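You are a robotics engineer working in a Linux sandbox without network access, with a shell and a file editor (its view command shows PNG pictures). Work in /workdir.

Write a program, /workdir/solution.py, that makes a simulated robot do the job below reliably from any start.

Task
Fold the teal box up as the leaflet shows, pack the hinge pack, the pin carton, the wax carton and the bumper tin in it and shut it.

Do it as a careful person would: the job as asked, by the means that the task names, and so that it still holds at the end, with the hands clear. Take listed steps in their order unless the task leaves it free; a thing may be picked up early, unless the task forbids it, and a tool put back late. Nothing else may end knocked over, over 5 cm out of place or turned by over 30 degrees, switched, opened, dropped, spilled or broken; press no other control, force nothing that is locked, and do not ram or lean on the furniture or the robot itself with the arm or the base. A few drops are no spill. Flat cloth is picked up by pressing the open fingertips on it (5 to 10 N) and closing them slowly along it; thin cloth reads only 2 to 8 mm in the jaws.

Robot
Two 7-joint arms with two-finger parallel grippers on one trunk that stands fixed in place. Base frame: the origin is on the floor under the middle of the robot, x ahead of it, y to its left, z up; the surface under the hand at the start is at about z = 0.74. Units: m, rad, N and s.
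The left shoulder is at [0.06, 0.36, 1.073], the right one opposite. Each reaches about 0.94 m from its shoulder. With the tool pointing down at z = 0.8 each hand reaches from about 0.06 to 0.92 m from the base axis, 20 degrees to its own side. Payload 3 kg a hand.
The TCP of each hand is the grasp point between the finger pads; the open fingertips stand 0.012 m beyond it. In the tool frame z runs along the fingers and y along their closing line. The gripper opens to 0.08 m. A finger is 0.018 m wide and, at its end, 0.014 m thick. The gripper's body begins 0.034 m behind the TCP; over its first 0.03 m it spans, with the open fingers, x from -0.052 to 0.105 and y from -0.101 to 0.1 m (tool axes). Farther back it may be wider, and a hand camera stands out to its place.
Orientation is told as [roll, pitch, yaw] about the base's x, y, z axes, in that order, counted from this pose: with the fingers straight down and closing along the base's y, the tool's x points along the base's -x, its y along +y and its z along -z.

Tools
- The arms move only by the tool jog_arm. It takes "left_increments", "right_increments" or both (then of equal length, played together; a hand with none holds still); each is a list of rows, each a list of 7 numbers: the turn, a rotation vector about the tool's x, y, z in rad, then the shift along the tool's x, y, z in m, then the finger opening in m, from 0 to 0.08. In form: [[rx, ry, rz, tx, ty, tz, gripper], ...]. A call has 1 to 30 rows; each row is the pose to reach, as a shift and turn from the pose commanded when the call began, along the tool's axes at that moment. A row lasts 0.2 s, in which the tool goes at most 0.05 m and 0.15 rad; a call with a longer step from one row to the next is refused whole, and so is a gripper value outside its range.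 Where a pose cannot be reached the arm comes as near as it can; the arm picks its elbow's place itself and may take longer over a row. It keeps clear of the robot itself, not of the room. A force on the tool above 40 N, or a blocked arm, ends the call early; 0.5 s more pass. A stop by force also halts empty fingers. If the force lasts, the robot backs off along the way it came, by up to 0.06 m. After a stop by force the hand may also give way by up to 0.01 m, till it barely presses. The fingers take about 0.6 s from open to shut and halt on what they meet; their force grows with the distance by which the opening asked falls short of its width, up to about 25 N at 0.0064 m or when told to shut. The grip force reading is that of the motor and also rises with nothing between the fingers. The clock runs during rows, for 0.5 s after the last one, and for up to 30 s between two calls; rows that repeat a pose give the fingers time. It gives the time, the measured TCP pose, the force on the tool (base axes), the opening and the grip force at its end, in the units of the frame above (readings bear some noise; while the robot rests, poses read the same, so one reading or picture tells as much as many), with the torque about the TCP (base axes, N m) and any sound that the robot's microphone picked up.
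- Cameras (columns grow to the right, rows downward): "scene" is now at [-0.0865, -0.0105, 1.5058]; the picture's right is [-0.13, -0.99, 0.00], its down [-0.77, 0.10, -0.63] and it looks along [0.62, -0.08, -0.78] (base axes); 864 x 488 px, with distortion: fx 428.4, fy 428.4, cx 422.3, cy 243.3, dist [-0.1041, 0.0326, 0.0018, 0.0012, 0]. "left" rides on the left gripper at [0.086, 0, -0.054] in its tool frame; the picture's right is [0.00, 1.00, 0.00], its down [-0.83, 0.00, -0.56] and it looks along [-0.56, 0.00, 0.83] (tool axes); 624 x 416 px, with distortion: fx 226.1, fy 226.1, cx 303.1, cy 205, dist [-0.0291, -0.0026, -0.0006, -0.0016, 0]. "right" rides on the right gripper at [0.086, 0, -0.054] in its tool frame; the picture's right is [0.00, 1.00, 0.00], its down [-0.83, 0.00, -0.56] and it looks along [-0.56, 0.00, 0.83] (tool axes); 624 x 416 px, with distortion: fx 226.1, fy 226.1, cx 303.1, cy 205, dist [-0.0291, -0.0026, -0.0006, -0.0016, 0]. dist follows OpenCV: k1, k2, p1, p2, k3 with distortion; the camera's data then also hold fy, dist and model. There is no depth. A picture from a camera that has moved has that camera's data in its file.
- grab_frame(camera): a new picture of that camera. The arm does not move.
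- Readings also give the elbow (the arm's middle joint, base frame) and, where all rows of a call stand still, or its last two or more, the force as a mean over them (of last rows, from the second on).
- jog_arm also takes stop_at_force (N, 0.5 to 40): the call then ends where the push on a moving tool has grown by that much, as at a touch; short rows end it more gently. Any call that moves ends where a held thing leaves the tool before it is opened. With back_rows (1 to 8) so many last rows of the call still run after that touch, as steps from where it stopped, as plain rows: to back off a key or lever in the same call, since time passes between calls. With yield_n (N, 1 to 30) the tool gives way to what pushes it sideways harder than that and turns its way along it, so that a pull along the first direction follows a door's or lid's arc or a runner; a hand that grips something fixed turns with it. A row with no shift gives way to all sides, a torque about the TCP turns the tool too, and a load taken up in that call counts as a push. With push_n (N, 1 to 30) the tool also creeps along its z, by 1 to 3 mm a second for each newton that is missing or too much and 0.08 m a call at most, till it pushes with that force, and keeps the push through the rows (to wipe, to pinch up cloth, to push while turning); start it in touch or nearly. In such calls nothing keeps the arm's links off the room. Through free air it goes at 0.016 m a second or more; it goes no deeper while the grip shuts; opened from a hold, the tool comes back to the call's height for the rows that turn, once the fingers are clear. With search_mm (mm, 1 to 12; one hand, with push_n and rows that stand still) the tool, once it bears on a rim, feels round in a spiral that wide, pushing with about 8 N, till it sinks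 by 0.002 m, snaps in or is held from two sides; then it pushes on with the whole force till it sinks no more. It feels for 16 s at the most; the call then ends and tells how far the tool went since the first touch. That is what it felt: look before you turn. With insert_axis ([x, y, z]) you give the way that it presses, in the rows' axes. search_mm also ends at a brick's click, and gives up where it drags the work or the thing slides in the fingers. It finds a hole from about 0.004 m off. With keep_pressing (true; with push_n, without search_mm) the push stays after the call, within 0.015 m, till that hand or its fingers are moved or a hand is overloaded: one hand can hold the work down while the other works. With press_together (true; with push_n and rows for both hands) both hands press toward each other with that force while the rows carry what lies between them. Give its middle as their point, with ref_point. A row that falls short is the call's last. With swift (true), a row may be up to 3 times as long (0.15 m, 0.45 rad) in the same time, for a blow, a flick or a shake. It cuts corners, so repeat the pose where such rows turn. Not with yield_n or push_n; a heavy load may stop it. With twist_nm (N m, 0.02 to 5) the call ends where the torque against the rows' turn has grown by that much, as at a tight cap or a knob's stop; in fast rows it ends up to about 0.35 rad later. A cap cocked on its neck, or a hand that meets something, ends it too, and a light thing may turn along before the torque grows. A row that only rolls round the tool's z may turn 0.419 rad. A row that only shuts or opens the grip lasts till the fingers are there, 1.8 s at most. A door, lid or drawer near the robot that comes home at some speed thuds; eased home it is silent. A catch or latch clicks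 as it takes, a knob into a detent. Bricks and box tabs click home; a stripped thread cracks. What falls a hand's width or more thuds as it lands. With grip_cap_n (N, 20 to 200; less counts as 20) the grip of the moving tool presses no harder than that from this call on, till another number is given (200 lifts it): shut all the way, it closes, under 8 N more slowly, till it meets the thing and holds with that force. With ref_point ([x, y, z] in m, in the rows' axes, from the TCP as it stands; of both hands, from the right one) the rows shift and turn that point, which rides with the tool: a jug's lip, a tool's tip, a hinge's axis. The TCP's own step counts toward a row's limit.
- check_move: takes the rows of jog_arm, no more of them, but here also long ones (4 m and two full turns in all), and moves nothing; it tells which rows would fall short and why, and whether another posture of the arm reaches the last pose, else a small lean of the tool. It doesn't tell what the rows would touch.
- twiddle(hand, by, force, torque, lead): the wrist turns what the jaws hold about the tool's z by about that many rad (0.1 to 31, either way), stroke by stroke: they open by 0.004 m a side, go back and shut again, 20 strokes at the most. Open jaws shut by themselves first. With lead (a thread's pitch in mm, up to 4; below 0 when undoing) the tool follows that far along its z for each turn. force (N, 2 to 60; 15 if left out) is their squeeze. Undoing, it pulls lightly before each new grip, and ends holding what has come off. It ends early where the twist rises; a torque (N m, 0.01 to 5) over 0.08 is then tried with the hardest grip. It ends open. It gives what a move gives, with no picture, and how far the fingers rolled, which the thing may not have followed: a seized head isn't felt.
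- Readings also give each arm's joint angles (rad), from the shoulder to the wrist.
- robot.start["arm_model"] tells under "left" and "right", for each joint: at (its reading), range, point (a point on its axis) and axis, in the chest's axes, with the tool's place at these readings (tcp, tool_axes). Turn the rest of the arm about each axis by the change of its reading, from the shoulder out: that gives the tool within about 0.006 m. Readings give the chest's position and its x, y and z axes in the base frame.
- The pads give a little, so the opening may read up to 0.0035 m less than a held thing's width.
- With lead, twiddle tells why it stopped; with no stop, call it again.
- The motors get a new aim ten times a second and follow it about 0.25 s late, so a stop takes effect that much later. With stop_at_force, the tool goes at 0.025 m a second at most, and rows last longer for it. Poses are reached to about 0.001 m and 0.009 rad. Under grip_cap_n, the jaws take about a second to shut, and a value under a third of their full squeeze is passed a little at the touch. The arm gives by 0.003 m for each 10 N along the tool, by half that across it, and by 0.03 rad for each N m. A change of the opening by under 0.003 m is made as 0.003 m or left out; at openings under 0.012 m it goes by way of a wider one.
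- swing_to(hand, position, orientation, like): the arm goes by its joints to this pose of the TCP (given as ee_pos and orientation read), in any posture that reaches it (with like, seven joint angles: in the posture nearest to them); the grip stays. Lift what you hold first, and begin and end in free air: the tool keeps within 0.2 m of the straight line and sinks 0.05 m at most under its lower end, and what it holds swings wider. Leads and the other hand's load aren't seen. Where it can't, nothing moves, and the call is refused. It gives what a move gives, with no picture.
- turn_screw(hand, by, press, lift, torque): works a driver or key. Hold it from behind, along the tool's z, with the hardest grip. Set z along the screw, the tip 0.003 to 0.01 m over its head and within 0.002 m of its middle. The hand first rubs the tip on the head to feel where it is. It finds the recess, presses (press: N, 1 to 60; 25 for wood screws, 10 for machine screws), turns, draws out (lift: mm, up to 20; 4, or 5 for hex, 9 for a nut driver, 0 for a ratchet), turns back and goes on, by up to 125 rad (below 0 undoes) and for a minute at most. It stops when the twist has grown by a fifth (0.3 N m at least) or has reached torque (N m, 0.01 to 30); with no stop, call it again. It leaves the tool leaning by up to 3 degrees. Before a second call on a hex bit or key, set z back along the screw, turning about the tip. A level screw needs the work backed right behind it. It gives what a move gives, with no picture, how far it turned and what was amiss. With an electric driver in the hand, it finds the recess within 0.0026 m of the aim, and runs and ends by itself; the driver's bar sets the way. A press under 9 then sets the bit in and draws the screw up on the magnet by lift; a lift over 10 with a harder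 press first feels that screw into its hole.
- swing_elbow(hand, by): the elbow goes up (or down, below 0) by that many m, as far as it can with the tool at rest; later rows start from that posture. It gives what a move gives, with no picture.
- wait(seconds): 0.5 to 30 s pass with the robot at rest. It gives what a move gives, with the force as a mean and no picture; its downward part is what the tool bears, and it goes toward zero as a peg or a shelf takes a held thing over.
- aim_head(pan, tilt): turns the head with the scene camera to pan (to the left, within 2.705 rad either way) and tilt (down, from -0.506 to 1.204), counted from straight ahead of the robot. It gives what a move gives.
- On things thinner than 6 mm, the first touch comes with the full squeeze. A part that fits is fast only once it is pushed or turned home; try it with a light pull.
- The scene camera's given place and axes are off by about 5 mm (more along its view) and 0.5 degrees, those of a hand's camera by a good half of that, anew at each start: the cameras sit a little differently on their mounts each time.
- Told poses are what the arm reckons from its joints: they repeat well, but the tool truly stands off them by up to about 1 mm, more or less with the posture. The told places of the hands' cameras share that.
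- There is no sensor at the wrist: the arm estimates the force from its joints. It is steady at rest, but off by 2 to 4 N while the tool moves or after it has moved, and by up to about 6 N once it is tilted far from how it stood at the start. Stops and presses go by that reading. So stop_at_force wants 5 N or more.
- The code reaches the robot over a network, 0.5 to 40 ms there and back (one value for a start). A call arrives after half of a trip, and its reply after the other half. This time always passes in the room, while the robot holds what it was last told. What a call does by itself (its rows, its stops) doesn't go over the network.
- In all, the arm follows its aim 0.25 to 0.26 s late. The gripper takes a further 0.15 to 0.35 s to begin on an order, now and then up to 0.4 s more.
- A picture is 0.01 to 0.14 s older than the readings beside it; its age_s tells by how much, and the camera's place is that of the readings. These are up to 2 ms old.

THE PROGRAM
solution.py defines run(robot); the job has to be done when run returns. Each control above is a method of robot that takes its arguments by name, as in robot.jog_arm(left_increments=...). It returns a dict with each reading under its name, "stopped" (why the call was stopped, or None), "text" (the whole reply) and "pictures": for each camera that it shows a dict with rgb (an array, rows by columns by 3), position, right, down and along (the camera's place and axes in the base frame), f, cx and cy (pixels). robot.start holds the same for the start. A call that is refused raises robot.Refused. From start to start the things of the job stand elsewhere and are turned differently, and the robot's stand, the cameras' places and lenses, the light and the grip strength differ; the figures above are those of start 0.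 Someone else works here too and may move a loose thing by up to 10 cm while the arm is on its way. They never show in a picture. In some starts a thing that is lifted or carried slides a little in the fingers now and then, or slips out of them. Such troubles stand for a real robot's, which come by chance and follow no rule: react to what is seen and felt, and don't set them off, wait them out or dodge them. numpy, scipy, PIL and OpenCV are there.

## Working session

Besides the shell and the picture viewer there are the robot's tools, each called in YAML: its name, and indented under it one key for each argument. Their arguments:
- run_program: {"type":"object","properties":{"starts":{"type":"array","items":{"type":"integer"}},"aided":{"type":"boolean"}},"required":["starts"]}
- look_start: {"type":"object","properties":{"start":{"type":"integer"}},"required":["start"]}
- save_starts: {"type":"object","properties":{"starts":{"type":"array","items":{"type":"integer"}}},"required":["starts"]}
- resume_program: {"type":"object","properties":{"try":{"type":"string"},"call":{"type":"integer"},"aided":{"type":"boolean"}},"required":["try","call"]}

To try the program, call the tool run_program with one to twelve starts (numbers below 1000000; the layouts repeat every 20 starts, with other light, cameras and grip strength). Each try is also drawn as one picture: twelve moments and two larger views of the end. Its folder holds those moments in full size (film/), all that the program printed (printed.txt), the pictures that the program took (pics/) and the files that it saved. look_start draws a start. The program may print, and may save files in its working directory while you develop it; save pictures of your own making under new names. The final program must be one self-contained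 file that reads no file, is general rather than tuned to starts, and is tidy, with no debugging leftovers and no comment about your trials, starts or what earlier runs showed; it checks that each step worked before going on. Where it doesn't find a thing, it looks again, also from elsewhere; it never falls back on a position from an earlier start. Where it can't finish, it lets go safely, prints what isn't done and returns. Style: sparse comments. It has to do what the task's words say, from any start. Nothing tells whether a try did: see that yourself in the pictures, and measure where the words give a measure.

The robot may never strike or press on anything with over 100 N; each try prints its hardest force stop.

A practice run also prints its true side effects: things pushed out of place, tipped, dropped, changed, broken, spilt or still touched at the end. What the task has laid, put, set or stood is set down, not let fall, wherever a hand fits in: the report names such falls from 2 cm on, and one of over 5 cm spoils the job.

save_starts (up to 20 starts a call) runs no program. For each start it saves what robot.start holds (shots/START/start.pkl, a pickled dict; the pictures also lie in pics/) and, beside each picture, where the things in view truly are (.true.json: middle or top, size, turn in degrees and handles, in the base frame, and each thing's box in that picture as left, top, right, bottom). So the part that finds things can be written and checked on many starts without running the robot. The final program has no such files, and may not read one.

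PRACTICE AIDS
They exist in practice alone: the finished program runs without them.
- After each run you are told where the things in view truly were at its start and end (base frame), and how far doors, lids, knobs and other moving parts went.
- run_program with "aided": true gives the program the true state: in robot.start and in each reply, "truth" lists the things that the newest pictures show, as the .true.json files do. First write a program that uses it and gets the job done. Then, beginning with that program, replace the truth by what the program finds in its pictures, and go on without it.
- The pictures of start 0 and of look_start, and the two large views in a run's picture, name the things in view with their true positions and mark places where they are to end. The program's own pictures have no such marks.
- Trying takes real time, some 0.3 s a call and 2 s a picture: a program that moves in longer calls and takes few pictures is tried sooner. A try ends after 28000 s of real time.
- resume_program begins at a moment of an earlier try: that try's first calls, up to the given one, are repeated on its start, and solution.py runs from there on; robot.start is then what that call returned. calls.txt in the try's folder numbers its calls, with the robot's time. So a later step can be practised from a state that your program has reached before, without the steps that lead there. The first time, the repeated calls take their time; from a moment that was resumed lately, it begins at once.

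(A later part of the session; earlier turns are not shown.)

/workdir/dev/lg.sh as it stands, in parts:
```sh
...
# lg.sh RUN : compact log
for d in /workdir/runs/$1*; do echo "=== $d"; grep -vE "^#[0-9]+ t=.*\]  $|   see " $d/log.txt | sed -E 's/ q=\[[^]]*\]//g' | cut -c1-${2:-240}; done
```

```bash
cd /workdir; cp -r dev/p /tmp/p_070; for s in 15 2 4 7; do echo "=== $s"; grep -E "^!!|^####|STOP|REFUSED|^end|click|thud|heard" runs/070_start$s/log.txt | sed -E 's/ q=\[[^]]*\]//g' | cut -c1-210; done
```

```text
=== 15
######## survey at call 0 t=0 cpu 0
######## fold_sides at call 6 t=7 cpu 1
#67 t=106 jog L p=[ 0.476 -0.144  0.755] F=[0. 0. 5.] g=0.0800/0 R p=[ 0.479 -0.359  0.755] F=[-0.  2.  4.] g=0.0796/0 STOP stopped in row 19 (right hand): the force on the tool changed by as much as was asked;
######## fold_ears at call 150 t=260 cpu 4
######## roll_front at call 208 t=440 cpu 4
#235 t=499 jog R p=[ 0.512 -0.444  0.77 ] F=[0. 2. 1.] g=0.0091/44 STOP stopped in row 4 (right hand): the held thing left the tool; the commanded pose is now the measured one 
#249 t=522 jog R p=[ 0.513 -0.445  0.758] F=[-4.  1. 21.] g=0.0094/12  ['heard: click, click']
######## fold_lid at call 261 t=540 cpu 5
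#266 t=551 jog R p=[ 0.51  -0.444  0.848] F=[2. 1. 0.] g=0.0000/34 STOP stopped in row 6 (right hand): the held thing left the tool; the commanded pose is now the measured one 
!! Trouble in the step "fold the wings, the flap and the back wall": the right jaws read 0.0000 m instead of 0.0094 m
######## fold_lid at call 279 t=572 cpu 5
######## pack at call 371 t=774 cpu 7
#389 t=800 jog R p=[ 0.422 -0.357  0.763] F=[ 0.  0. -2.] g=0.0423/16 STOP stopped in row 7 (right hand): the force on the tool changed by as much as was asked; the commanded pose now l 
#411 t=830 jog R p=[ 0.493 -0.351  0.764] F=[ 0.  1. -2.] g=0.0367/21 STOP stopped in row 7 (right hand): the force on the tool changed by as much as was asked; the commanded pose now l 
#433 t=861 jog R p=[ 0.419 -0.284  0.764] F=[ 0.  0. -1.] g=0.0269/17 STOP stopped in row 7 (right hand): the force on the tool changed by as much as was asked; the commanded pose now l 
#455 t=890 jog R p=[ 0.491 -0.276  0.766] F=[ 2.  2. -1.] g=0.0450/21 STOP stopped in row 7 (right hand): the force on the tool changed by as much as was asked; the commanded pose now l 
######## shut at call 459 t=894 cpu 10
!! The box is folded, packed and shut.
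end t 973.4 cpu 12.011343324
=== 2
######## survey at call 0 t=0 cpu 0
######## fold_sides at call 6 t=8 cpu 1
######## fold_ears at call 171 t=298 cpu 4
######## roll_front at call 229 t=475 cpu 5
#256 t=531 jog R p=[ 0.49  -0.292  0.77 ] F=[ 0. -1. -1.] g=0.0141/0 STOP stopped in row 3 (right hand): the held thing left the tool; the commanded pose is now the measured one 
#261 t=539 jog R p=[ 0.489 -0.293  0.763] F=[ 0.  0. -1.] g=0.0096/14  ['heard: click, click']
######## fold_lid at call 274 t=559 cpu 6
######## pack at call 353 t=731 cpu 7
#371 t=756 jog R p=[ 0.419 -0.178  0.764] F=[-0.  0. -1.] g=0.0270/18 STOP stopped in row 7 (right hand): the force on the tool changed by as much as was asked; the commanded pose now l 
#393 t=785 jog R p=[ 0.493 -0.24   0.764] F=[ 1.  1. -0.] g=0.0370/18 STOP stopped in row 7 (right hand): the force on the tool changed by as much as was asked; the commanded pose now l 
#415 t=815 jog R p=[ 0.489 -0.161  0.764] F=[-1.  0. -1.] g=0.0451/18 STOP stopped in row 7 (right hand): the force on the tool changed by as much as was asked; the commanded pose now l 
######## shut at call 442 t=851 cpu 10
!! The box is folded, packed and shut.
end t 937.1 cpu 12.446309678
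=== 4
######## survey at call 0 t=0 cpu 0
######## fold_sides at call 6 t=7 cpu 1
!! Clearing the table: the pin carton lies otherwise than planned for
!! Clearing the table: the pin carton lies otherwise than planned for
#97 t=145 jog R p=[ 0.82  -0.28   0.763] F=[-1.  0.  3.] g=0.0370/19 STOP stopped in row 8 (right hand): the force on the tool changed by as much as was asked; the commanded pose now l 
######## fold_ears at call 193 t=322 cpu 5
######## roll_front at call 251 t=503 cpu 5
#278 t=563 jog R p=[ 0.511 -0.39   0.77 ] F=[-0. -1.  1.] g=0.0144/2 STOP stopped in row 4 (right hand): the held thing left the tool; the commanded pose is now the measured one 
#284 t=572 jog R p=[ 0.512 -0.39   0.759] F=[-6. -1. 16.] g=0.0096/5  ['heard: click, click']
######## fold_lid at call 296 t=590 cpu 6
######## pack at call 375 t=766 cpu 7
#393 t=794 jog R p=[ 0.42  -0.243  0.763] F=[-2.  1.  2.] g=0.0270/19 STOP stopped in row 7 (right hand): the force on the tool changed by as much as was asked; the commanded pose now l 
######## shut at call 464 t=894 cpu 10
!! The box is folded, packed and shut.
end t 974.9 cpu 12.446849657
=== 7
######## survey at call 0 t=0 cpu 0
######## fold_sides at call 6 t=8 cpu 1
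######## fold_ears at call 145 t=265 cpu 4
######## roll_front at call 203 t=446 cpu 4
#230 t=507 jog R p=[ 0.5   -0.339  0.77 ] F=[ 1. -2. -2.] g=0.0139/3 STOP stopped in row 4 (right hand): the held thing left the tool; the commanded pose is now the measured one 
#244 t=530 jog R p=[ 0.5   -0.338  0.758] F=[-3. -1. 24.] g=0.0093/11  ['heard: click, click']
######## fold_lid at call 256 t=549 cpu 5
######## pack at call 335 t=724 cpu 6
#354 t=756 jog R p=[ 0.421 -0.262  0.763] F=[ 0. -2. -0.] g=0.0422/16 STOP stopped in row 7 (right hand): the force on the tool changed by as much as was asked; the commanded pose now l 
#398 t=818 jog R p=[ 0.417 -0.189  0.763] F=[-1. -2. -0.] g=0.0270/16 STOP stopped in row 7 (right hand): the force on the tool changed by as much as was asked; the commanded pose now l 
#416 t=844 jog L p=[ 0.578 -0.143  0.902] F=[ 0. -0.  2.] g=0.0313/0 STOP stopped in row 23 (left hand): the held thing left the tool; the commanded pose is now the measured one ['heard: thud']
!! Trouble in the step "pack the things": stopped in row 23 (left hand): the held thing left the tool; the commanded pose is now the measured one
#417 t=851 jog L p=[ 0.579 -0.144  0.772] F=[0. 1. 2.] g=0.0000/21 STOP stopped in row 29 (left hand): the force on the tool changed by as much as was asked; the commanded pose now l 
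######## pack at call 422 t=860 cpu 9
#431 t=870 jog L p=[ 0.593 -0.129  0.788] F=[ 2. -1.  2.] g=0.0598/0 STOP stopped in row 9 (left hand): the force on the tool changed by as much as was asked; the commanded pose now li 
!! Trouble in the step "pack the things": a finger met something beside the pin carton
######## pack at call 436 t=880 cpu 9
#445 t=890 jog L p=[ 0.593 -0.13   0.777] F=[ 2. -1.  2.] g=0.0598/0 STOP stopped in row 12 (left hand): the force on the tool changed by as much as was asked; the commanded pose now l 
!! Trouble in the step "pack the things": a finger met something beside the pin carton
######## pack at call 450 t=899 cpu 9
#464 t=920 jog L p=[ 0.624 -0.161  0.762] F=[1. 2. 2.] g=0.0372/16 STOP stopped in row 8 (left hand): the force on the tool changed by as much as was asked; the commanded pose now li 
######## shut at call 489 t=956 cpu 10
!! The box is folded, packed and shut.
end t 1038.9 cpu 12.692902822
```

View /workdir/runs/070_start7/film.png

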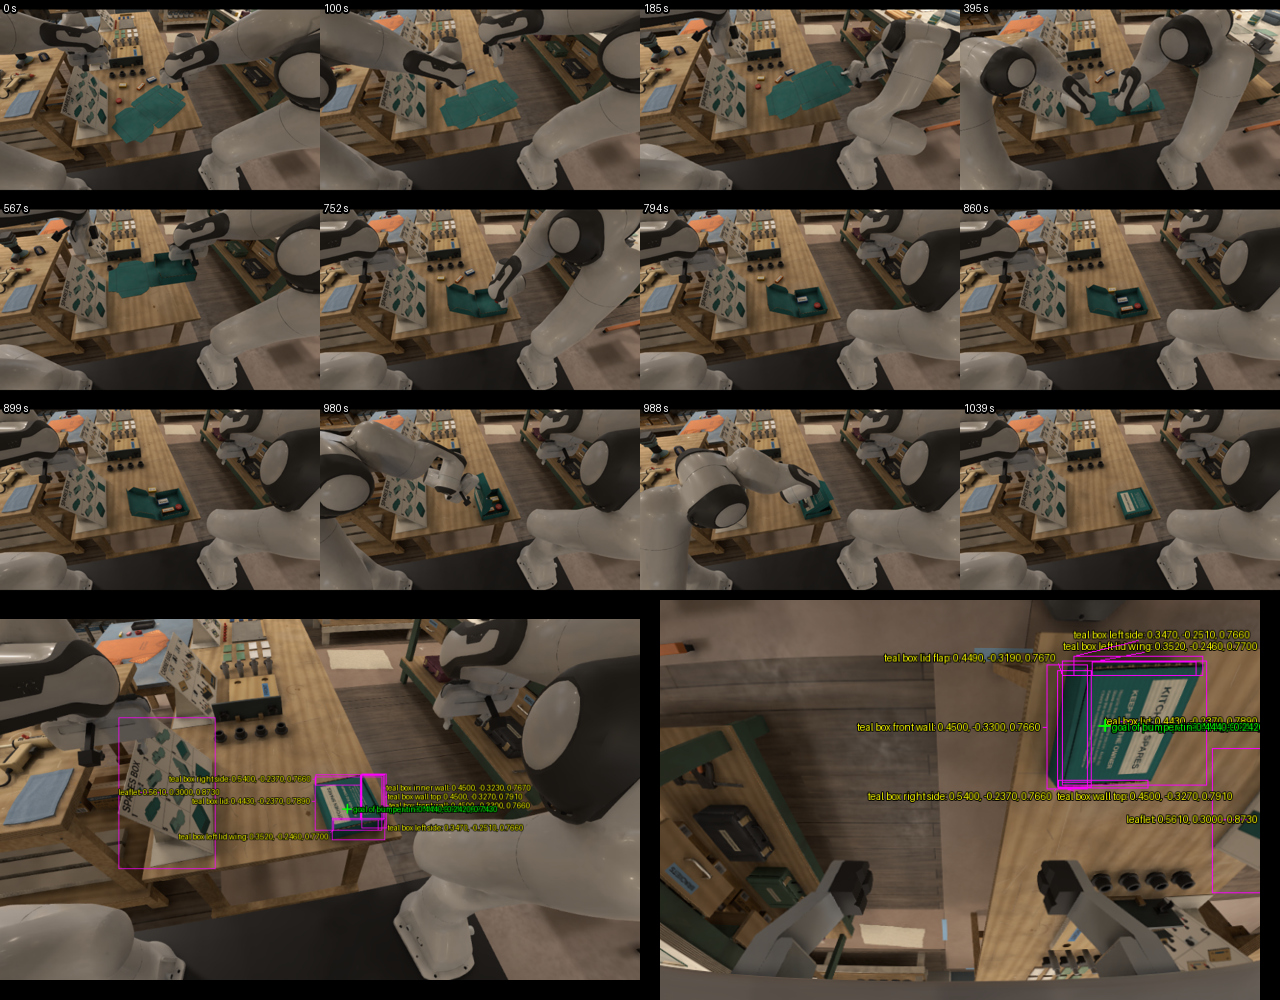

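```bash
cd /workdir; f() { sed -E 's/ q=\[[^]]*\]//g' runs/$1/log.txt | awk -v a="^#$2 " -v b="^#$3 " '$0~a{p=1} p{print} $0~b{exit}' | cut -c1-${4:-150}; }; echo 15; f 070_start15 232 252 100; echo 7;  f 070_start7 230 246 100; echo 7 pack; f 070_start7 403 466 170 | grep -v swi
```

```text
15
#232 t=495 jog R p=[ 0.512 -0.44   0.769] F=[1. 1. 0.] g=0.0279/9  
#233 t=497 jog R p=[ 0.512 -0.443  0.77 ] F=[1. 1. 2.] g=0.0227/14  
#234 t=498 jog R p=[ 0.512 -0.445  0.771] F=[0. 0. 2.] g=0.0165/16  
#235 t=499 jog R p=[ 0.512 -0.444  0.77 ] F=[0. 2. 1.] g=0.0091/44 STOP stopped in row 4 (right hand
#236 t=500 jog R p=[ 0.512 -0.445  0.77 ] F=[ 0.  2. -1.] g=0.0147/3  
#237 t=502 jog R p=[ 0.512 -0.445  0.77 ] F=[ 1.  2. -1.] g=0.0092/44  
#238 t=503 jog R p=[ 0.512 -0.445  0.77 ] F=[ 0.  2. -1.] g=0.0133/0  
#239 t=504 jog R p=[ 0.511 -0.445  0.763] F=[0. 2. 0.] g=0.0133/0  
#240 t=506 jog R p=[ 0.511 -0.446  0.763] F=[0. 2. 0.] g=0.0101/8  
#241 t=508 jog R p=[ 0.513 -0.446  0.759] F=[-2.  1. 15.] g=0.0101/9  
#242 t=510 jog R p=[ 0.512 -0.445  0.76 ] F=[ 1.  2. -0.] g=0.0133/0  
#243 t=511 jog R p=[ 0.512 -0.445  0.763] F=[-0.  1. -1.] g=0.0133/0  
#244 t=513 jog R p=[ 0.512 -0.445  0.763] F=[-1.  1. -1.] g=0.0101/8  
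#245 t=515 jog R p=[ 0.512 -0.445  0.759] F=[-6.  2. 20.] g=0.0101/8  
#246 t=517 jog R p=[ 0.512 -0.445  0.759] F=[-0.  1. -1.] g=0.0134/0  
#247 t=518 jog R p=[ 0.511 -0.445  0.763] F=[ 0.  1. -1.] g=0.0134/0  
#248 t=520 jog R p=[ 0.511 -0.445  0.763] F=[ 0.  2. -1.] g=0.0094/11  
#249 t=522 jog R p=[ 0.513 -0.445  0.758] F=[-4.  1. 21.] g=0.0094/12  ['heard: click, click']
#250 t=524 jog R p=[ 0.513 -0.444  0.758] F=[ 1.  1. -1.] g=0.0134/0  
#251 t=526 jog R p=[ 0.513 -0.445  0.758] F=[-2.  2. 12.] g=0.0134/0  
#252 t=528 jog R p=[ 0.511 -0.437  0.772] F=[ 1.  0. -0.] g=0.0597/0  
7
#230 t=507 jog R p=[ 0.5   -0.339  0.77 ] F=[ 1. -2. -2.] g=0.0139/3 STOP stopped in row 4 (right ha
#231 t=508 jog R p=[ 0.5   -0.339  0.77 ] F=[ 1. -2. -2.] g=0.0139/3  
#232 t=510 jog R p=[ 0.499 -0.338  0.77 ] F=[ 2. -1. -2.] g=0.0093/25  
#233 t=511 jog R p=[ 0.499 -0.338  0.77 ] F=[ 2. -1. -2.] g=0.0133/0  
#234 t=512 jog R p=[ 0.499 -0.338  0.763] F=[ 1. -1. -3.] g=0.0133/0  
#235 t=514 jog R p=[ 0.499 -0.338  0.763] F=[ 0. -1. -3.] g=0.0112/8  
#236 t=516 jog R p=[ 0.5   -0.338  0.76 ] F=[-2. -1. 16.] g=0.0112/11  
#237 t=518 jog R p=[ 0.5   -0.338  0.76 ] F=[ 2. -1. -3.] g=0.0139/0  
#238 t=519 jog R p=[ 0.5   -0.338  0.763] F=[ 2.  0. -3.] g=0.0139/0  
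#239 t=521 jog R p=[ 0.5   -0.338  0.763] F=[ 2.  0. -3.] g=0.0109/8  
#240 t=523 jog R p=[ 0.5   -0.338  0.76 ] F=[-4. -1. 19.] g=0.0109/10  
#241 t=525 jog R p=[ 0.501 -0.338  0.76 ] F=[ 1. -0. -2.] g=0.0127/0  
#242 t=526 jog R p=[ 0.499 -0.338  0.763] F=[ 2. -1. -3.] g=0.0127/0  
#243 t=528 jog R p=[ 0.499 -0.338  0.763] F=[ 1. -1. -3.] g=0.0093/11  
#244 t=530 jog R p=[ 0.5   -0.338  0.758] F=[-3. -1. 24.] g=0.0093/11  ['heard: click, click']
#245 t=533 jog R p=[ 0.5   -0.338  0.759] F=[ 2. -2. -0.] g=0.0133/0  
#246 t=535 jog R p=[ 0.499 -0.338  0.758] F=[-1. -0. 13.] g=0.0133/0  
7 pack
#403 t=824 jog R p=[ 0.417 -0.19   1.08 ] F=[ 1. -2. -2.] g=0.0800/0  
   see pin carton scene [ 0.758   0.0911 85.    ] 0.89 true [0.761, 0.092, 0.75] 79.0 0
== locate #406 est [ 0.4561 -0.2172  0.74  ] yaw 0.3 found 0.76 err [0. 2. 0.] dyaw 0.3 tilt 0 back=39 lid=-4/-1 flap=53/50 e-+=90 w-=91/92 e++=90 w+=88
-- take pin carton left c=0.2 yaw=-95 lean=0 op=0.060 [ 0.758   0.0911 85.    ]
#408 t=830 jog L p=[0.758 0.091 0.952] F=[1. 0. 1.] g=0.0598/0  
   see pin carton left [ 0.7601  0.0916 80.    ] 1.04 true [0.761, 0.092, 0.75] 79.0 0
#410 t=832 jog L p=[0.76  0.092 0.822] F=[1. 1. 0.] g=0.0598/0  
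   see pin carton left [ 0.7601  0.0915 80.    ] 1.08 true [0.761, 0.092, 0.75] 79.0 0
#412 t=833 jog L p=[0.76  0.092 0.822] F=[1. 1. 1.] g=0.0598/0  
#413 t=836 jog L p=[0.76  0.092 0.759] F=[1. 0. 1.] g=0.0598/0  
#414 t=838 jog L p=[0.76  0.092 0.76 ] F=[1. 0. 1.] g=0.0372/16  
#415 t=840 jog L p=[0.76  0.092 0.777] F=[ 2.  0. -0.] g=0.0372/16  
#416 t=844 jog L p=[ 0.578 -0.143  0.902] F=[ 0. -0.  2.] g=0.0313/0 STOP stopped in row 23 (left hand): the held thing left the tool; the commanded pose is now the measu
!! Trouble in the step "pack the things": stopped in row 23 (left hand): the held thing left the tool; the commanded pose is now the measured one
-- let_go ()
#417 t=851 jog L p=[ 0.579 -0.144  0.772] F=[0. 1. 2.] g=0.0000/21 STOP stopped in row 29 (left hand): the force on the tool changed by as much as was asked; the commande
#418 t=852 jog L p=[ 0.579 -0.143  0.772] F=[1. 1. 2.] g=0.0139/0  
#419 t=854 jog L p=[ 0.578 -0.143  0.841] F=[ 1.  1. -1.] g=0.0139/0  
#420 t=856 jog L p=[ 0.547 -0.114  1.119] F=[2. 0. 1.] g=0.0139/0  
#422 t=860 jog L p=[0.42 0.3  1.12] F=[1. 0. 2.] g=0.0800/0  
######## pack at call 422 t=860 cpu 9
   see pin carton scene [ 0.5902 -0.1218 80.    ] 0.86 true [0.593, -0.125, 0.75] 86.0 0
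== locate #424 est [ 0.4511 -0.2176  0.74  ] yaw 1.0 found 0.76 err [0. 2. 0.] dyaw -0.0 tilt 0 back=39 lid=-4/-1 flap=54/50 e-+=90 w-=91/92 e++=90 w+=88
-- take pin carton left c=6.2 yaw=-100 lean=20 op=0.060 [ 0.5902 -0.1218 80.    ]
#426 t=866 jog L p=[ 0.59  -0.126  0.951] F=[ 1. -0.  0.] g=0.0598/0  
   see pin carton left [ 0.5918 -0.1257 85.    ] 1.04 true [0.593, -0.125, 0.75] 86.0 0
#428 t=867 jog L p=[ 0.592 -0.13   0.822] F=[ 2. -1.  0.] g=0.0598/0  
   see pin carton left [ 0.592  -0.1248 85.    ] 1.08 true [0.593, -0.125, 0.75] 86.0 0
#430 t=868 jog L p=[ 0.592 -0.129  0.821] F=[ 1. -1.  0.] g=0.0598/0  
#431 t=870 jog L p=[ 0.593 -0.129  0.788] F=[ 2. -1.  2.] g=0.0598/0 STOP stopped in row 9 (left hand): the force on the tool changed by as much as was asked; the command
!! Trouble in the step "pack the things": a finger met something beside the pin carton
-- let_go ()
#432 t=872 jog L p=[ 0.592 -0.128  0.788] F=[ 2. -1.  2.] g=0.0738/0  
#433 t=873 jog L p=[ 0.59  -0.153  0.854] F=[1. 0. 1.] g=0.0738/0  
#434 t=876 jog L p=[ 0.548 -0.112  1.12 ] F=[ 2. -0.  1.] g=0.0738/0  
#436 t=880 jog L p=[0.421 0.3   1.12 ] F=[0. 0. 1.] g=0.0797/0  
######## pack at call 436 t=880 cpu 9
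   see pin carton scene [ 0.5907 -0.1231 82.    ] 0.88 true [0.593, -0.125, 0.75] 86.0 0
== locate #438 est [ 0.4461 -0.2193  0.74  ] yaw 1.8 found 0.76 err [0. 2. 0.] dyaw -0.2 tilt 0 back=38 lid=-4/-1 flap=54/50 e-+=90 w-=91/92 e++=90 w+=88
-- take pin carton left c=6.3 yaw=-98 lean=20 op=0.060 [ 0.5907 -0.1231 82.    ]
#440 t=884 jog L p=[ 0.59  -0.128  0.951] F=[ 2. -0.  1.] g=0.0598/0  
   see pin carton left [ 0.592  -0.1259 85.    ] 1.04 true [0.593, -0.125, 0.75] 86.0 0
#442 t=886 jog L p=[ 0.592 -0.13   0.821] F=[2. 0. 1.] g=0.0598/0  
   see pin carton left [ 0.5922 -0.1258 85.    ] 1.08 true [0.593, -0.125, 0.75] 86.0 0
#444 t=886 jog L p=[ 0.592 -0.13   0.822] F=[2. 0. 1.] g=0.0598/0  
#445 t=890 jog L p=[ 0.593 -0.13   0.777] F=[ 2. -1.  2.] g=0.0598/0 STOP stopped in row 12 (left hand): the force on the tool changed by as much as was asked; the comman
!! Trouble in the step "pack the things": a finger met something beside the pin carton
-- let_go ()
#446 t=891 jog L p=[ 0.592 -0.13   0.777] F=[ 2. -1.  4.] g=0.0735/0  
#447 t=892 jog L p=[ 0.59  -0.153  0.842] F=[ 1. -0.  0.] g=0.0735/0  
#448 t=894 jog L p=[ 0.545 -0.112  1.118] F=[ 2. -0.  1.] g=0.0735/0  
#450 t=899 jog L p=[0.42 0.3  1.12] F=[1. 1. 1.] g=0.0797/0  
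######## pack at call 450 t=899 cpu 9
   see pin carton scene [ 0.5903 -0.1242 84.    ] 0.89 true [0.593, -0.125, 0.75] 86.0 0
== locate #452 est [ 0.4392 -0.2204  0.74  ] yaw 3.4 found 0.75 err [0. 2. 0.] dyaw 0.4 tilt 0 back=38 lid=-4/-1 flap=53/50 e-+=90 w-=91 e++=90 w+=88/88
-- take pin carton left c=6.2 yaw=-96 lean=20 op=0.049 [ 0.5903 -0.1242 84.    ]
#454 t=903 jog L p=[ 0.59  -0.128  0.952] F=[ 1. -1.  1.] g=0.0487/0  
   see pin carton left [ 0.5913 -0.125  85.    ] 1.03 true [0.593, -0.125, 0.75] 86.0 0
#456 t=904 jog L p=[ 0.592 -0.129  0.822] F=[ 1. -0.  2.] g=0.0487/0  
   see pin carton left [ 0.5921 -0.1261 85.    ] 1.08 true [0.593, -0.125, 0.75] 86.0 0
#458 t=905 jog L p=[ 0.592 -0.13   0.822] F=[ 1. -0.  1.] g=0.0487/0  
#459 t=908 jog L p=[ 0.592 -0.13   0.762] F=[-0.  1.  6.] g=0.0487/0  
#460 t=911 jog L p=[ 0.593 -0.131  0.762] F=[ 3. -1.  5.] g=0.0372/17  
#461 t=912 jog L p=[ 0.592 -0.13   0.776] F=[ 1. -0.  1.] g=0.0372/16  
#462 t=916 jog L p=[ 0.624 -0.16   0.852] F=[0. 1. 2.] g=0.0372/16  
-- put pin carton left yaw=-180 [ 0.628 -0.16   0.   ] 0.1 0
#463 t=918 jog L p=[ 0.624 -0.16   0.79 ] F=[2. 0. 0.] g=0.0372/16  
#464 t=920 jog L p=[ 0.624 -0.161  0.762] F=[1. 2. 2.] g=0.0372/16 STOP stopped in row 8 (left hand): the force on the tool changed by as much as was asked; the commanded
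#465 t=922 jog L p=[ 0.624 -0.161  0.762] F=[1. 2. 1.] g=0.0440/0  
#466 t=923 jog L p=[ 0.623 -0.159  0.811] F=[2. 0. 0.] g=0.0440/0  
```

```bash
cd /workdir; sed -E 's/ q=\[[^]]*\]//g' runs/070_start4/log.txt | grep -E "see pin|-- take|-- put|^!!" | head -30 | cut -c1-170; cat dev/p/b_vis.py | sed -n 215,397p
```

```text
   see pin carton right [  0.708   -0.1389 125.    ] 1.05 true [0.709, -0.141, 0.752] 125.0 3
   see pin carton scene [  0.7059  -0.1369 106.    ] 0.94 true [0.709, -0.141, 0.752] 125.0 3
   see pin carton scene [ 0.7058 -0.1368 98.    ] 0.94 true [0.709, -0.141, 0.752] 125.0 3
-- take bumper tin right c=0.0 yaw=90 lean=0 op=0.066 [0.6648 0.0914 0.    ]
-- put bumper tin right yaw=90 [0.688 0.092 0.   ] 0.045 0
   see pin carton scene [  0.7057  -0.1373 111.    ] 0.94 true [0.709, -0.141, 0.752] 125.0 3
-- take hinge pack right c=0.1 yaw=157 lean=0 op=0.068 [  0.6133  -0.1358 157.    ]
-- put hinge pack right yaw=90 [ 0.736 -0.244 90.   ] 0.045 0
   see pin carton scene [  0.7055  -0.1374 113.    ] 0.94 true [0.709, -0.141, 0.752] 125.0 3
-- take wax carton right c=0.1 yaw=168 lean=0 op=0.050 [  0.704    0.0072 168.    ]
-- put wax carton right yaw=90 [ 0.724 -0.004 90.   ] 0.045 0
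   see pin carton scene [ 0.7049 -0.1374 65.    ] 0.94 true [0.709, -0.141, 0.752] 125.0 3
-- take pin carton right c=0.0 yaw=65 lean=0 op=0.060 [ 0.7049 -0.1374 65.    ]
   see pin carton right [  0.7083  -0.1431 125.    ] 1.10 true [0.709, -0.141, 0.752] 125.0 3
!! Clearing the table: the pin carton lies otherwise than planned for
   see pin carton scene [  0.7055  -0.1368 104.    ] 0.94 true [0.709, -0.141, 0.752] 125.0 3
-- take pin carton right c=2.6 yaw=-76 lean=20 op=0.049 [  0.7055  -0.1368 104.    ]
   see pin carton right [  0.7106  -0.1395 127.    ] 1.07 true [0.709, -0.141, 0.752] 125.0 3
!! Clearing the table: the pin carton lies otherwise than planned for
   see pin carton scene [  0.7054  -0.137  107.    ] 0.94 true [0.709, -0.141, 0.752] 125.0 3
-- take pin carton right c=3.5 yaw=107 lean=0 op=0.060 [  0.7054  -0.137  107.    ]
   see pin carton right [  0.7096  -0.1433 125.    ] 1.09 true [0.709, -0.141, 0.752] 125.0 3
   see pin carton right [  0.7097  -0.1429 125.    ] 1.12 true [0.709, -0.141, 0.752] 125.0 3
-- put pin carton right yaw=90 [ 0.82 -0.28 90.  ] 0.045 0
   see pin carton scene [ 0.8153 -0.2748 78.    ] 0.85 true [0.82, -0.278, 0.75] 90.0 0
   see pin carton scene [ 0.8152 -0.2744 79.    ] 0.85 true [0.82, -0.278, 0.75] 90.0 0
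   see pin carton scene [ 0.8152 -0.2748 78.    ] 0.84 true [0.82, -0.278, 0.75] 90.0 0
   see pin carton scene [ 0.8182 -0.2767 78.    ] 0.85 true [0.82, -0.278, 0.75] 90.0 0
-- take wax carton right c=0.0 yaw=90 lean=0 op=0.050 [ 0.723  -0.0021 90.    ]
-- put wax carton right yaw=90 [ 0.4199 -0.2431  0.74  ] 0.075 0.003
def search_box(view, fold):
    """Coarse place of the box on the table, from its silhouette at every yaw."""
    teal = from_above(view, view.teal)
    count, _, stats, middles = cv2.connectedComponentsWithStats((teal > 0.5).astype(np.uint8))
    if count < 2:
        return None
    middle = CORNER + middles[1 + np.argmax(stats[1:, cv2.CC_STAT_AREA]), ::-1] * CELL
    best = (-np.inf, None)
    for yaw in range(-180, 180, 5):
        centre = np.vstack(Box.lying(0, 0, yaw, fold).outlines()).mean(0)[:2]
        box = Box.lying(*(middle - centre), yaw, fold)
        shape = np.zeros(teal.shape, np.float32)
        for outline in box.outlines():
            paint(shape, shadow(view.eye, outline), 1)
        scores = cv2.matchTemplate(np.pad(teal - 0.4, 20), shape, cv2.TM_CCORR)
        _, score, _, (col, row) = cv2.minMaxLoc(scores)
        if score > best[0]:
            best = (score, Box.lying(*(box.origin[:2] + (vec(row, col) - 20) * CELL), yaw, fold))
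    return best[1]


def grow(mask, cells):
    return cv2.distanceTransform((mask == 0).astype(np.uint8), cv2.DIST_L2, 5) <= cells


class Thing:
    """One of the things to pack. Its hue is the direction from the wood's colour in the chroma plane."""

    def __init__(self, name, size, hues, vivid, slot, round_=False):
        self.name, self.size, self.hues, self.vivid, self.slot = name, vec(*size), hues, vivid, slot
        self.round = round_
        if round_:
            ring = [(cos(a), sin(a)) for a in range(0, 360, 15)]
        else:
            ring = [(-1, -1), (1, -1), (1, 1), (-1, 1)]
        self.shape = np.array([(x / 2, y / 2, z) for x, y in ring for z in (0, 1)]) * self.size

    def corners(self, place, floor=TABLE):
        return self.shape @ rz(place[2]).T + (place[0], place[1], floor)

    def colour(self, view):
        return view.chroma * ((view.hue > self.hues[0]) & (view.hue < self.hues[1]))

    def find(self, view, wanted, floor=TABLE):
        """Best (x, y, yaw) among the places that wanted() accepts, and how well it fits (1 is perfect)."""
        count, _, stats, middles = cv2.connectedComponentsWithStats((self.colour(view) > self.vivid).astype(np.uint8))
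        best = (None, 0.0)
        for index in 1 + np.argsort(-stats[1:, cv2.CC_STAT_AREA]):
            seed = view.on_plane(middles[index], floor + self.size[2] / 2)
            tried = best[0] is not None and length(seed[:2] - best[0][:2]) < self.size[0] / 2
            area = stats[index, cv2.CC_STAT_AREA] * (length(seed - view.eye) / view.picture['f']) ** 2
            if stats[index, cv2.CC_STAT_AREA] >= 4 and 2e-5 < area < 0.008 and wanted(seed) and not tried:
                place, score = self.match(view, seed, floor)
                score = (score + 0.5) / 1.5 * min(1, area / 1.5e-4) ** 0.5
                if score > best[1]:
                    best = (place, score)
        return best

    def match(self, view, seed, floor):
        radius = int(1.25 * self.size[0] * view.picture['f'] / ((seed - view.eye) @ view.axes[:, 2])) + 10
        corner = np.round(view.project(seed)).astype(int) - radius
        window = corner + np.stack(np.meshgrid(*[np.arange(2 * radius)] * 2), -1)
        light, chroma, teal = (view.sample(c, window) for c in (view.rgb[..., 2].copy(), view.chroma, view.teal))
        own = view.sample(self.colour(view), window)
        ground = (light > 0) & ((chroma < 0.15) | (teal > 0.5))
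        bright = np.clip((light / np.median(light[ground] if ground.any() else light + 1) - 1.2) / 0.3, 0, 1)
        evidence = np.where(chroma < 0.5, np.maximum(np.clip((chroma - 0.2) / 0.08, -1, 0.3), 2 * bright - 1), -1)
        evidence = np.where(teal > 0.5, -1, evidence)
        evidence = np.maximum(evidence, np.clip((own - self.vivid + 0.25) / 0.1, -1, 1.5)) * (light > 0)
        evidence = cv2.GaussianBlur(evidence.astype(np.float32), (0, 0), 1.0)

        def slide(place):
            outline = view.project(self.corners(place, floor)) - corner
            start = np.floor(outline.min(0)) - 1
            width, height = np.minimum(np.ceil(outline.max(0) - start) + 2, 2 * radius - 3).astype(int)
            fine = np.zeros((4 * height, 4 * width), np.float32)
            cv2.fillConvexPoly(fine, cv2.convexHull(np.round((outline - start) * 64 + 24).astype(np.int32)), 1, shift=4)
            shape = cv2.resize(fine, (width, height), interpolation=cv2.INTER_AREA)
            scores = cv2.matchTemplate(evidence, shape, cv2.TM_CCORR) / max(shape.sum(), 1)
            rows, cols = np.indices(scores.shape)
            scores[view.sample(shape, radius - np.dstack([cols, rows])) == 0] = -2
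            row, col = np.unravel_index(np.argmax(scores), scores.shape)
            top = np.maximum(scores - scores.max() + 0.05, 0) * (np.hypot(rows - row, cols - col) < 4)
            shift = vec((top * cols).sum(), (top * rows).sum()) / top.sum() - start
            middle = vec(*place[:2], seed[2])
            return vec(*view.on_plane(view.project(middle) + shift, middle[2])[:2], place[2]), float(scores.max())

        place = vec(*seed[:2], 0)
        for turns in ([0], [0]) if self.round else (range(0, 180, 15), range(-15, 16, 5), range(-4, 5, 2)):
            place, score = max((slide(place + (0, 0, a)) for a in turns), key=lambda found: found[1])
        return place, score


THINGS = [
    Thing('hinge pack', (0.072, 0.046, 0.021), (33, 70), 0.8, (0.034, 0.036)),
    Thing('bumper tin', (0.044, 0.044, 0.020), (140, 206), 0.5, (-0.034, -0.043), round_=True),
    Thing('pin carton', (0.056, 0.038, 0.020), (251, 300), 0.45, (0.036, -0.037)),
    Thing('wax carton', (0.078, 0.028, 0.018), (210, 249), 0.45, (-0.038, 0.029)),
]


def bare_wood(view):
    """For each cell of the grid, whether the picture shows wood there."""
    return from_above(view, (cv2.medianBlur(view.chroma, 3) < 0.15).astype(np.float32)) > 0.5


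def table_edges(view, box):
    """x of the table's near edge and y of its right edge."""
    shade = np.log(from_above(view, view.rgb.sum(2)) + 10)
    warmth = -from_above(view, view.blue)
    known = from_above(view, 1 - view.teal) > 0.99
    known = cv2.erode(known.astype(np.uint8), np.ones((5, 5))) > 0
    x, y = GRID[:, 0, 0], GRID[0, :, 1]

    def strongest(rise, valid, along, low, high):
        profile = np.array([np.median(r[v]) if v.sum() > 8 else 0 for r, v in zip(rise, valid)])
        profile = profile * ((along > low) & (along < high))
        k = int(np.flatnonzero(profile >= 0.5 * profile.max())[-1])
        k += int(np.argmax(profile[k - 3:k + 1])) - 3
        around = np.maximum(profile[k - 2:k + 3], 0)
        return float(around @ along[k - 2:k + 3] / around.sum()) if profile[k] > 0.03 else None

    rise = np.gradient(0.5 * shade + warmth, axis=1)
    rows = (x > box.origin[0] - 0.05) & (x < box.origin[0] + 0.4)
    right = strongest(rise[rows].T, known[rows].T, y, box.origin[1] - 0.45, box.origin[1])
    if right is None:
        return None, None
    cols = (y > right + 0.02) & (y < right + 0.55)
    rise = np.gradient(shade, axis=0) * np.roll(~grow(~bare_wood(view), 2), -5, 0)
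    near = strongest(rise[:, cols], known[:, cols], x, 0.12, box.origin[0])
    return near, right


def cells(points):
    index = np.round((np.asarray(points)[..., :2] - CORNER) / CELL).astype(int)
    return tuple(np.moveaxis(np.clip(index, 0, np.array(GRID.shape[:2]) - 1), -1, 0))


def blank_map():
    return np.zeros(GRID.shape[:2], np.float32)


def box_heights(box):
    heights = blank_map()
    for name, (R, t) in box.frames().items():
        rim = PANELS[name].points
        inner = rim.mean(0) + np.linspace(0, 1, 24)[:, None, None] * (rim - rim.mean(0))
        points = inner.reshape(-1, 3) @ R.T + t
        np.maximum.at(heights, cells(points), points[:, 2] + HALF - TABLE)
    return cv2.morphologyEx(heights, cv2.MORPH_CLOSE, np.ones((3, 3)))


class Bench:
    """The table's edges and the heights of all that stands on it and is not part of the job."""

    def __init__(self, view, box):
        self.near, self.right = table_edges(view, box)
        if self.near is None:
            raise Retry("the table's edges are not seen")
        self.eye = view.eye
        self.off = (GRID[..., 0] < self.near) | (GRID[..., 1] < self.right)
        self.other = ~grow(self.off, 3) & ~bare_wood(view)
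        self.strike(box.outlines())
        x = max(0.455, self.near + 0.115)
        strip = self.other[abs(GRID[:, 0, 0] - x) < 0.1].mean(0) > 0.3
        self.left = min([*GRID[0, strip & (GRID[0, :, 1] > self.right + 0.4), 1], self.right + 0.65])
        # The blank is folded with its front strip over the table's edge, the tray where both hands reach it.
        self.fold_place = Box.lying(max(x, np.interp(self.right, (-0.43, -0.34), (0.478, 0.455))), self.right + 0.13, 0)
        self.tray_place = Box.lying(x, max(self.right + 0.13, min(-0.21, self.left - 0.43)), 0)

    def strike(self, shapes):
        """Take parts of the job off the map."""
        ours = blank_map()
        for points in shapes:
            paint(ours, shadow(self.eye, points), 1)
        other = cv2.morphologyEx((self.other & ~grow(ours, 4)).astype(np.uint8), cv2.MORPH_OPEN, np.ones((4, 4)))
        depth = cv2.distanceTransform(other, cv2.DIST_L2, 5) * CELL
        self.other = other > 0
        self.heights = other * np.clip(1.5 * (depth - CELL), 0.043, 0.27)
        self.free = ~grow(self.off, 6) & ~grow(other, 3)

    def holds(self, point, margin=0.0):
        return self.near + margin < point[0] < 1.0 and self.right + margin < point[1] < self.left + 0.08
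```

```bash
cd /workdir; sed -n 1,214p dev/p/b_vis.py
```

```text
# ---------------------------------------------------------------- seeing

class View:
    """A picture with its camera; fix corrects the camera's mount (shift and turn in its own axes)."""

    def __init__(self, camera, picture, fix=np.zeros(6)):
        self.camera, self.picture = camera, picture
        self.rgb = cv2.GaussianBlur(np.asarray(picture['rgb'], np.float32), (0, 0), 0.7)
        r, g, b = np.moveaxis(self.rgb + 4, -1, 0)
        self.green = np.log(g / r)
        self.blue = np.log(b / g)
        self.contrast = g - r
        self.teal = ((self.green > 0.28) & (abs(self.blue + 0.05) < 0.27)).astype(np.float32)
        self.mount(fix)
        a, b = (from_above(self, c)[75:190, 90:230] for c in (self.green, self.blue))
        brown = (abs(a + 0.2) < 0.22) & (abs(b + 0.4) < 0.2)
        wood = (np.median(a[brown]), np.median(b[brown])) if brown.sum() > 300 else (-0.21, -0.36)
        a, b = self.green - wood[0], self.blue - wood[1]
        self.hue, self.chroma = np.arctan2(b, a) / D % 360, np.hypot(a, b)

    def mount(self, fix):
        told = np.array([self.picture[k] for k in ('right', 'down', 'along')], float).T
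        self.eye = np.array(self.picture['position'], float) + told @ fix[:3]
        self.axes = told @ Rot.from_rotvec(fix[3:]).as_matrix()

    def project(self, points):
        c = self.picture
        x, y, z = np.moveaxis((points - self.eye) @ self.axes, -1, 0)
        ahead = z > 0.01
        x, y = x / np.maximum(z, 0.01), y / np.maximum(z, 0.01)
        k1, k2, p1, p2, k3 = c.get('dist', np.zeros(5))
        r2 = x * x + y * y
        k = 1 + r2 * (k1 + r2 * (k2 + r2 * k3))
        col = (x * k + 2 * p1 * x * y + p2 * (r2 + 2 * x * x)) * c['f'] + c['cx']
        row = (y * k + p1 * (r2 + 2 * y * y) + 2 * p2 * x * y) * c.get('fy', c['f']) + c['cy']
        return np.where((ahead & (r2 < 3.5))[..., None], np.stack([col, row], -1), -1e3)

    def on_plane(self, pixel, z):
        c = self.picture
        lens = np.array([[c['f'], 0, c['cx']], [0, c.get('fy', c['f']), c['cy']], [0, 0, 1]])
        x, y = cv2.undistortPoints(vec(*pixel).reshape(1, 1, 2), lens, vec(*c.get('dist', np.zeros(5))))[0, 0]
        ray = self.axes @ (x, y, 1)
        return self.eye + ray * (z - self.eye[2]) / min(ray[2], -1e-3)

    def shows(self, pixels, margin=3):
        return ((pixels > margin) & (pixels < vec(*self.teal.shape[::-1]) - 1 - margin)).all(-1)

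    @staticmethod
    def sample(image, pixels):
        return cv2.remap(image, pixels.astype(np.float32), None, cv2.INTER_LINEAR)


def ray_hits(frames, eye, rays):
    """How far along each ray it first meets the card."""
    nearest = np.full(len(rays), np.inf)
    for name, (R, t) in frames.items():
        start, way = (eye - t) @ R, rays @ R
        k = -start[2] / np.where(abs(way[:, 2]) < 1e-9, 1e-9, way[:, 2])
        inside = PANELS[name].holds(start + k[:, None] * way, 0.0005) & (k > 0)
        nearest[inside] = np.minimum(nearest, k)[inside]
    return nearest


def card_edges(view, frames, reach):
    """Match the card's outline and its brown cut edges with the picture, within reach pixels.

    Gives the matched points, their panels, their misfit in pixels, its gradient in space,
    and how many points should be in view.
    """
    parts = []
    for index, (name, (R, t)) in enumerate(frames.items()):
        panel = PANELS[name]
        face = R[:, 2] * HALF * np.sign((view.eye - t) @ R[:, 2])
        parts.append(np.hstack([panel.points @ R.T + t, panel.outward @ R.T,
                                np.tile(np.r_[face, index], (len(panel.points), 1)), panel.creased[:, None]]))
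    parts = np.vstack(parts)
    parts = parts[view.shows(view.project(parts[:, :3]))]
    mid, outward, face = parts[:, :3], parts[:, 3:6], parts[:, 6:9]
    owner, creased = parts[:, 9].astype(int), parts[:, 10] > 0
    ray = mid - view.eye
    distance = np.linalg.norm(ray, axis=1)
    pixel = (distance / view.picture['f'])[:, None]
    aside = np.cross(np.cross(face, outward), ray)
    aside *= (np.sign((aside * outward).sum(1)) / np.linalg.norm(aside, axis=1).clip(1e-12))[:, None]
    hits = [ray_hits(frames, view.eye, ray + k * aside) for k in (0, 0.003 + 2 * pixel, -0.002 - 2 * pixel)]
    seen = (hits[0] > 1 - 0.005 / distance) & np.isfinite(hits[2])
    rim = seen & np.isinf(hits[1])
    strip = -2 * (face * aside).sum(1) / pixel[:, 0]
    line = seen & ~rim & ~creased & (hits[1] > 1 + 0.012 / distance) & (strip > 1)
    use = rim | line
    if use.sum() < 3:
        return mid[:0], owner[:0], distance[:0], mid[:0], 0
    points = (mid + rim[:, None] * np.where(creased[:, None], HALF * aside, face))[use]
    at = view.project(points)
    slopes = np.stack([view.project(points + e) - at for e in np.eye(3) * 1e-4], -1) / 1e-4
    along = np.einsum('nij,nj->ni', slopes, np.cross(face, outward)[use])
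    normal = along[:, ::-1] * (1, -1) / np.linalg.norm(along, axis=1, keepdims=True).clip(1e-12)
    normal *= np.sign(np.einsum('ni,nij,nj->n', normal, slopes, aside[use]))[:, None]

    pad = 7
    steps = np.arange(-reach - pad, reach + pad + 1)
    path = at[:, None] + steps[:, None] * normal[:, None]
    contrast, teal = view.sample(view.contrast, path), view.sample(view.teal, path)
    level = view.sample(view.rgb[..., 1].copy(), path) + 20
    inside = view.shows(path, 0)
    rows, cols = np.arange(len(at))[:, None], np.arange(pad, len(steps) - pad)
    wide = np.where(line, np.clip(np.round(strip / 2 + 1.5), 2, pad), 3)[use].astype(int)[:, None]
    before, after = cols - wide, cols + wide
    step = (contrast[:, cols - 1] - contrast[:, cols + 1]) / level[rows, before]
    step *= (teal[rows, before] > 0.5) & (teal[rows, after] < 0.5)
    dip = (np.minimum(contrast[rows, before], contrast[rows, after]) - contrast[:, cols]) / level[:, cols]
    dip *= (teal[rows, before] > 0.5) & (teal[rows, after] > 0.5)
    response = np.where(rim[use, None], step, dip) * inside[rows, before] * inside[rows, after]
    inner = response[:, 1:-1]
    peak = (inner > 0.09) & (inner >= response[:, :-2]) & (inner >= response[:, 2:])
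    best = np.argmax(peak * np.minimum(inner, 0.25) / (1 + (steps[cols][1:-1] / reach * 2) ** 2), 1)
    a, b, c = (response[rows[:, 0], best + k] for k in range(3))
    misfit = best + 1 - reach + 0.5 * (a - c) / np.minimum(a - 2 * b + c, -1e-6)
    found = peak.any(1)
    gradient = np.einsum('ni,nij->nj', normal, slopes)
    return points[found], owner[use][found], misfit[found], gradient[found], int(use.sum())


def carried_by():
    names = list(PANELS)
    table = np.zeros((len(names), len(HINGES)))
    for i, name in enumerate(names):
        while name != 'base':
            table[i, HINGES.index(name)] = 1
            name = PANELS[name].parent
    return table


CARRIED_BY = carried_by()
MOUNT_PLAY = {'scene': np.r_[0.005, 0.005, 0.008, [0.5 * D] * 3],
              'left': np.r_[[0.003] * 3, [0.3 * D] * 3], 'right': np.r_[[0.003] * 3, [0.3 * D] * 3]}


def fit_box(views, guess, loose=None, shift=0.01, aloft=False, fixes=None, reaches=(16, 16, 10, 10, 6, 4, 3, 3)):
    """Fit the card to the views. loose gives the play of fold angles; fixes are refined if given.

    The result carries the share of its edges that were found, and the doubt of each angle.
    """
    cameras = list(fixes or ())
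    lift = shift if aloft else 1e-6
    play = np.r_[shift, shift, lift, 5 * lift, 5 * lift, 5 * shift,
                 [(loose or {}).get(name, 1e-3) * D for name in HINGES],
                 [p for c in cameras for p in MOUNT_PLAY[c]]]
    x = np.zeros(len(play))
    first = 6 + len(HINGES)
    for i, c in enumerate(cameras):
        x[first + 6 * i:first + 6 * i + 6] = fixes[c]

    def apply():
        for i, c in enumerate(cameras):
            fixes[c] = x[first + 6 * i:first + 6 * i + 6].copy()
            for view in views:
                if view.camera == c:
                    view.mount(fixes[c])
        return Box(guess.origin + x[:3], Rot.from_rotvec(x[3:6]).as_matrix() @ guess.axes,
                   {name: guess.fold[name] + a / D for name, a in zip(HINGES, x[6:first])})

    for reach in reaches:
        box = apply()
        frames = box.frames()
        axes = np.array([frames[n][0] @ PANELS[n].axis for n in HINGES])
        pivots = np.array([frames[n][0] @ PANELS[n].hinge + frames[n][1] for n in HINGES])
        rows, misfits, expected = [], [], 0
        for view in views:
            points, owner, misfit, g, count = card_edges(view, frames, reach)
            J = np.zeros((len(points), len(x)))
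            J[:, :3], J[:, 3:6] = g, np.cross(points - box.origin, g)
            J[:, 6:first] = (np.cross(points[:, None] - pivots, g[:, None]) * axes).sum(2) * CARRIED_BY[owner]
            if view.camera in cameras:
                k = first + 6 * cameras.index(view.camera)
                J[:, k:k + 6] = -np.hstack([g @ view.axes, np.cross(points - view.eye, g) @ view.axes])
            rows.append(J)
            misfits.append(misfit)
            expected += count
        J, misfit = np.vstack(rows), np.concatenate(misfits)
        step = np.zeros(len(x))
        for scale in np.geomspace(reach / 2, max(0.6, reach / 8), 4):
            weight = 1 / (1 + ((misfit - J @ step) / scale) ** 2) ** 2 / max(1.5, scale) ** 2
            normal = J.T @ (J * weight[:, None]) + np.diag(play ** -2.0)
            step = np.linalg.solve(normal, J.T @ (weight * misfit) - x / play ** 2)
        x += step
    box = apply()
    box.found = float((abs(misfit - J @ step) < 1.3).sum() / max(expected, 30))
    box.doubt = dict(zip(HINGES, np.sqrt(np.diag(np.linalg.inv(normal)))[6:first] / D))
    return box


CELL = 0.004
CORNER = vec(0.1, -0.7)
GRID = np.stack(np.meshgrid(np.arange(230), np.arange(300), indexing='ij'), -1) * CELL + CORNER


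def from_above(view, image, z=TABLE):
    """The picture laid on the table's plane; rows run along x, columns along y."""
    return view.sample(image, view.project(np.dstack([GRID, np.full(GRID.shape[:2], z)])))


def paint(image, points, value):
    cells = (np.asarray(points)[:, :2] - CORNER)[:, ::-1] / CELL
    cv2.fillConvexPoly(image, cv2.convexHull(np.round(cells * 16).astype(np.int32)), value, shift=4)
    return image


def shadow(eye, points):
    return eye + (points - eye) * ((TABLE - eye[2]) / np.minimum(points[:, 2:] - eye[2], -0.01))
```

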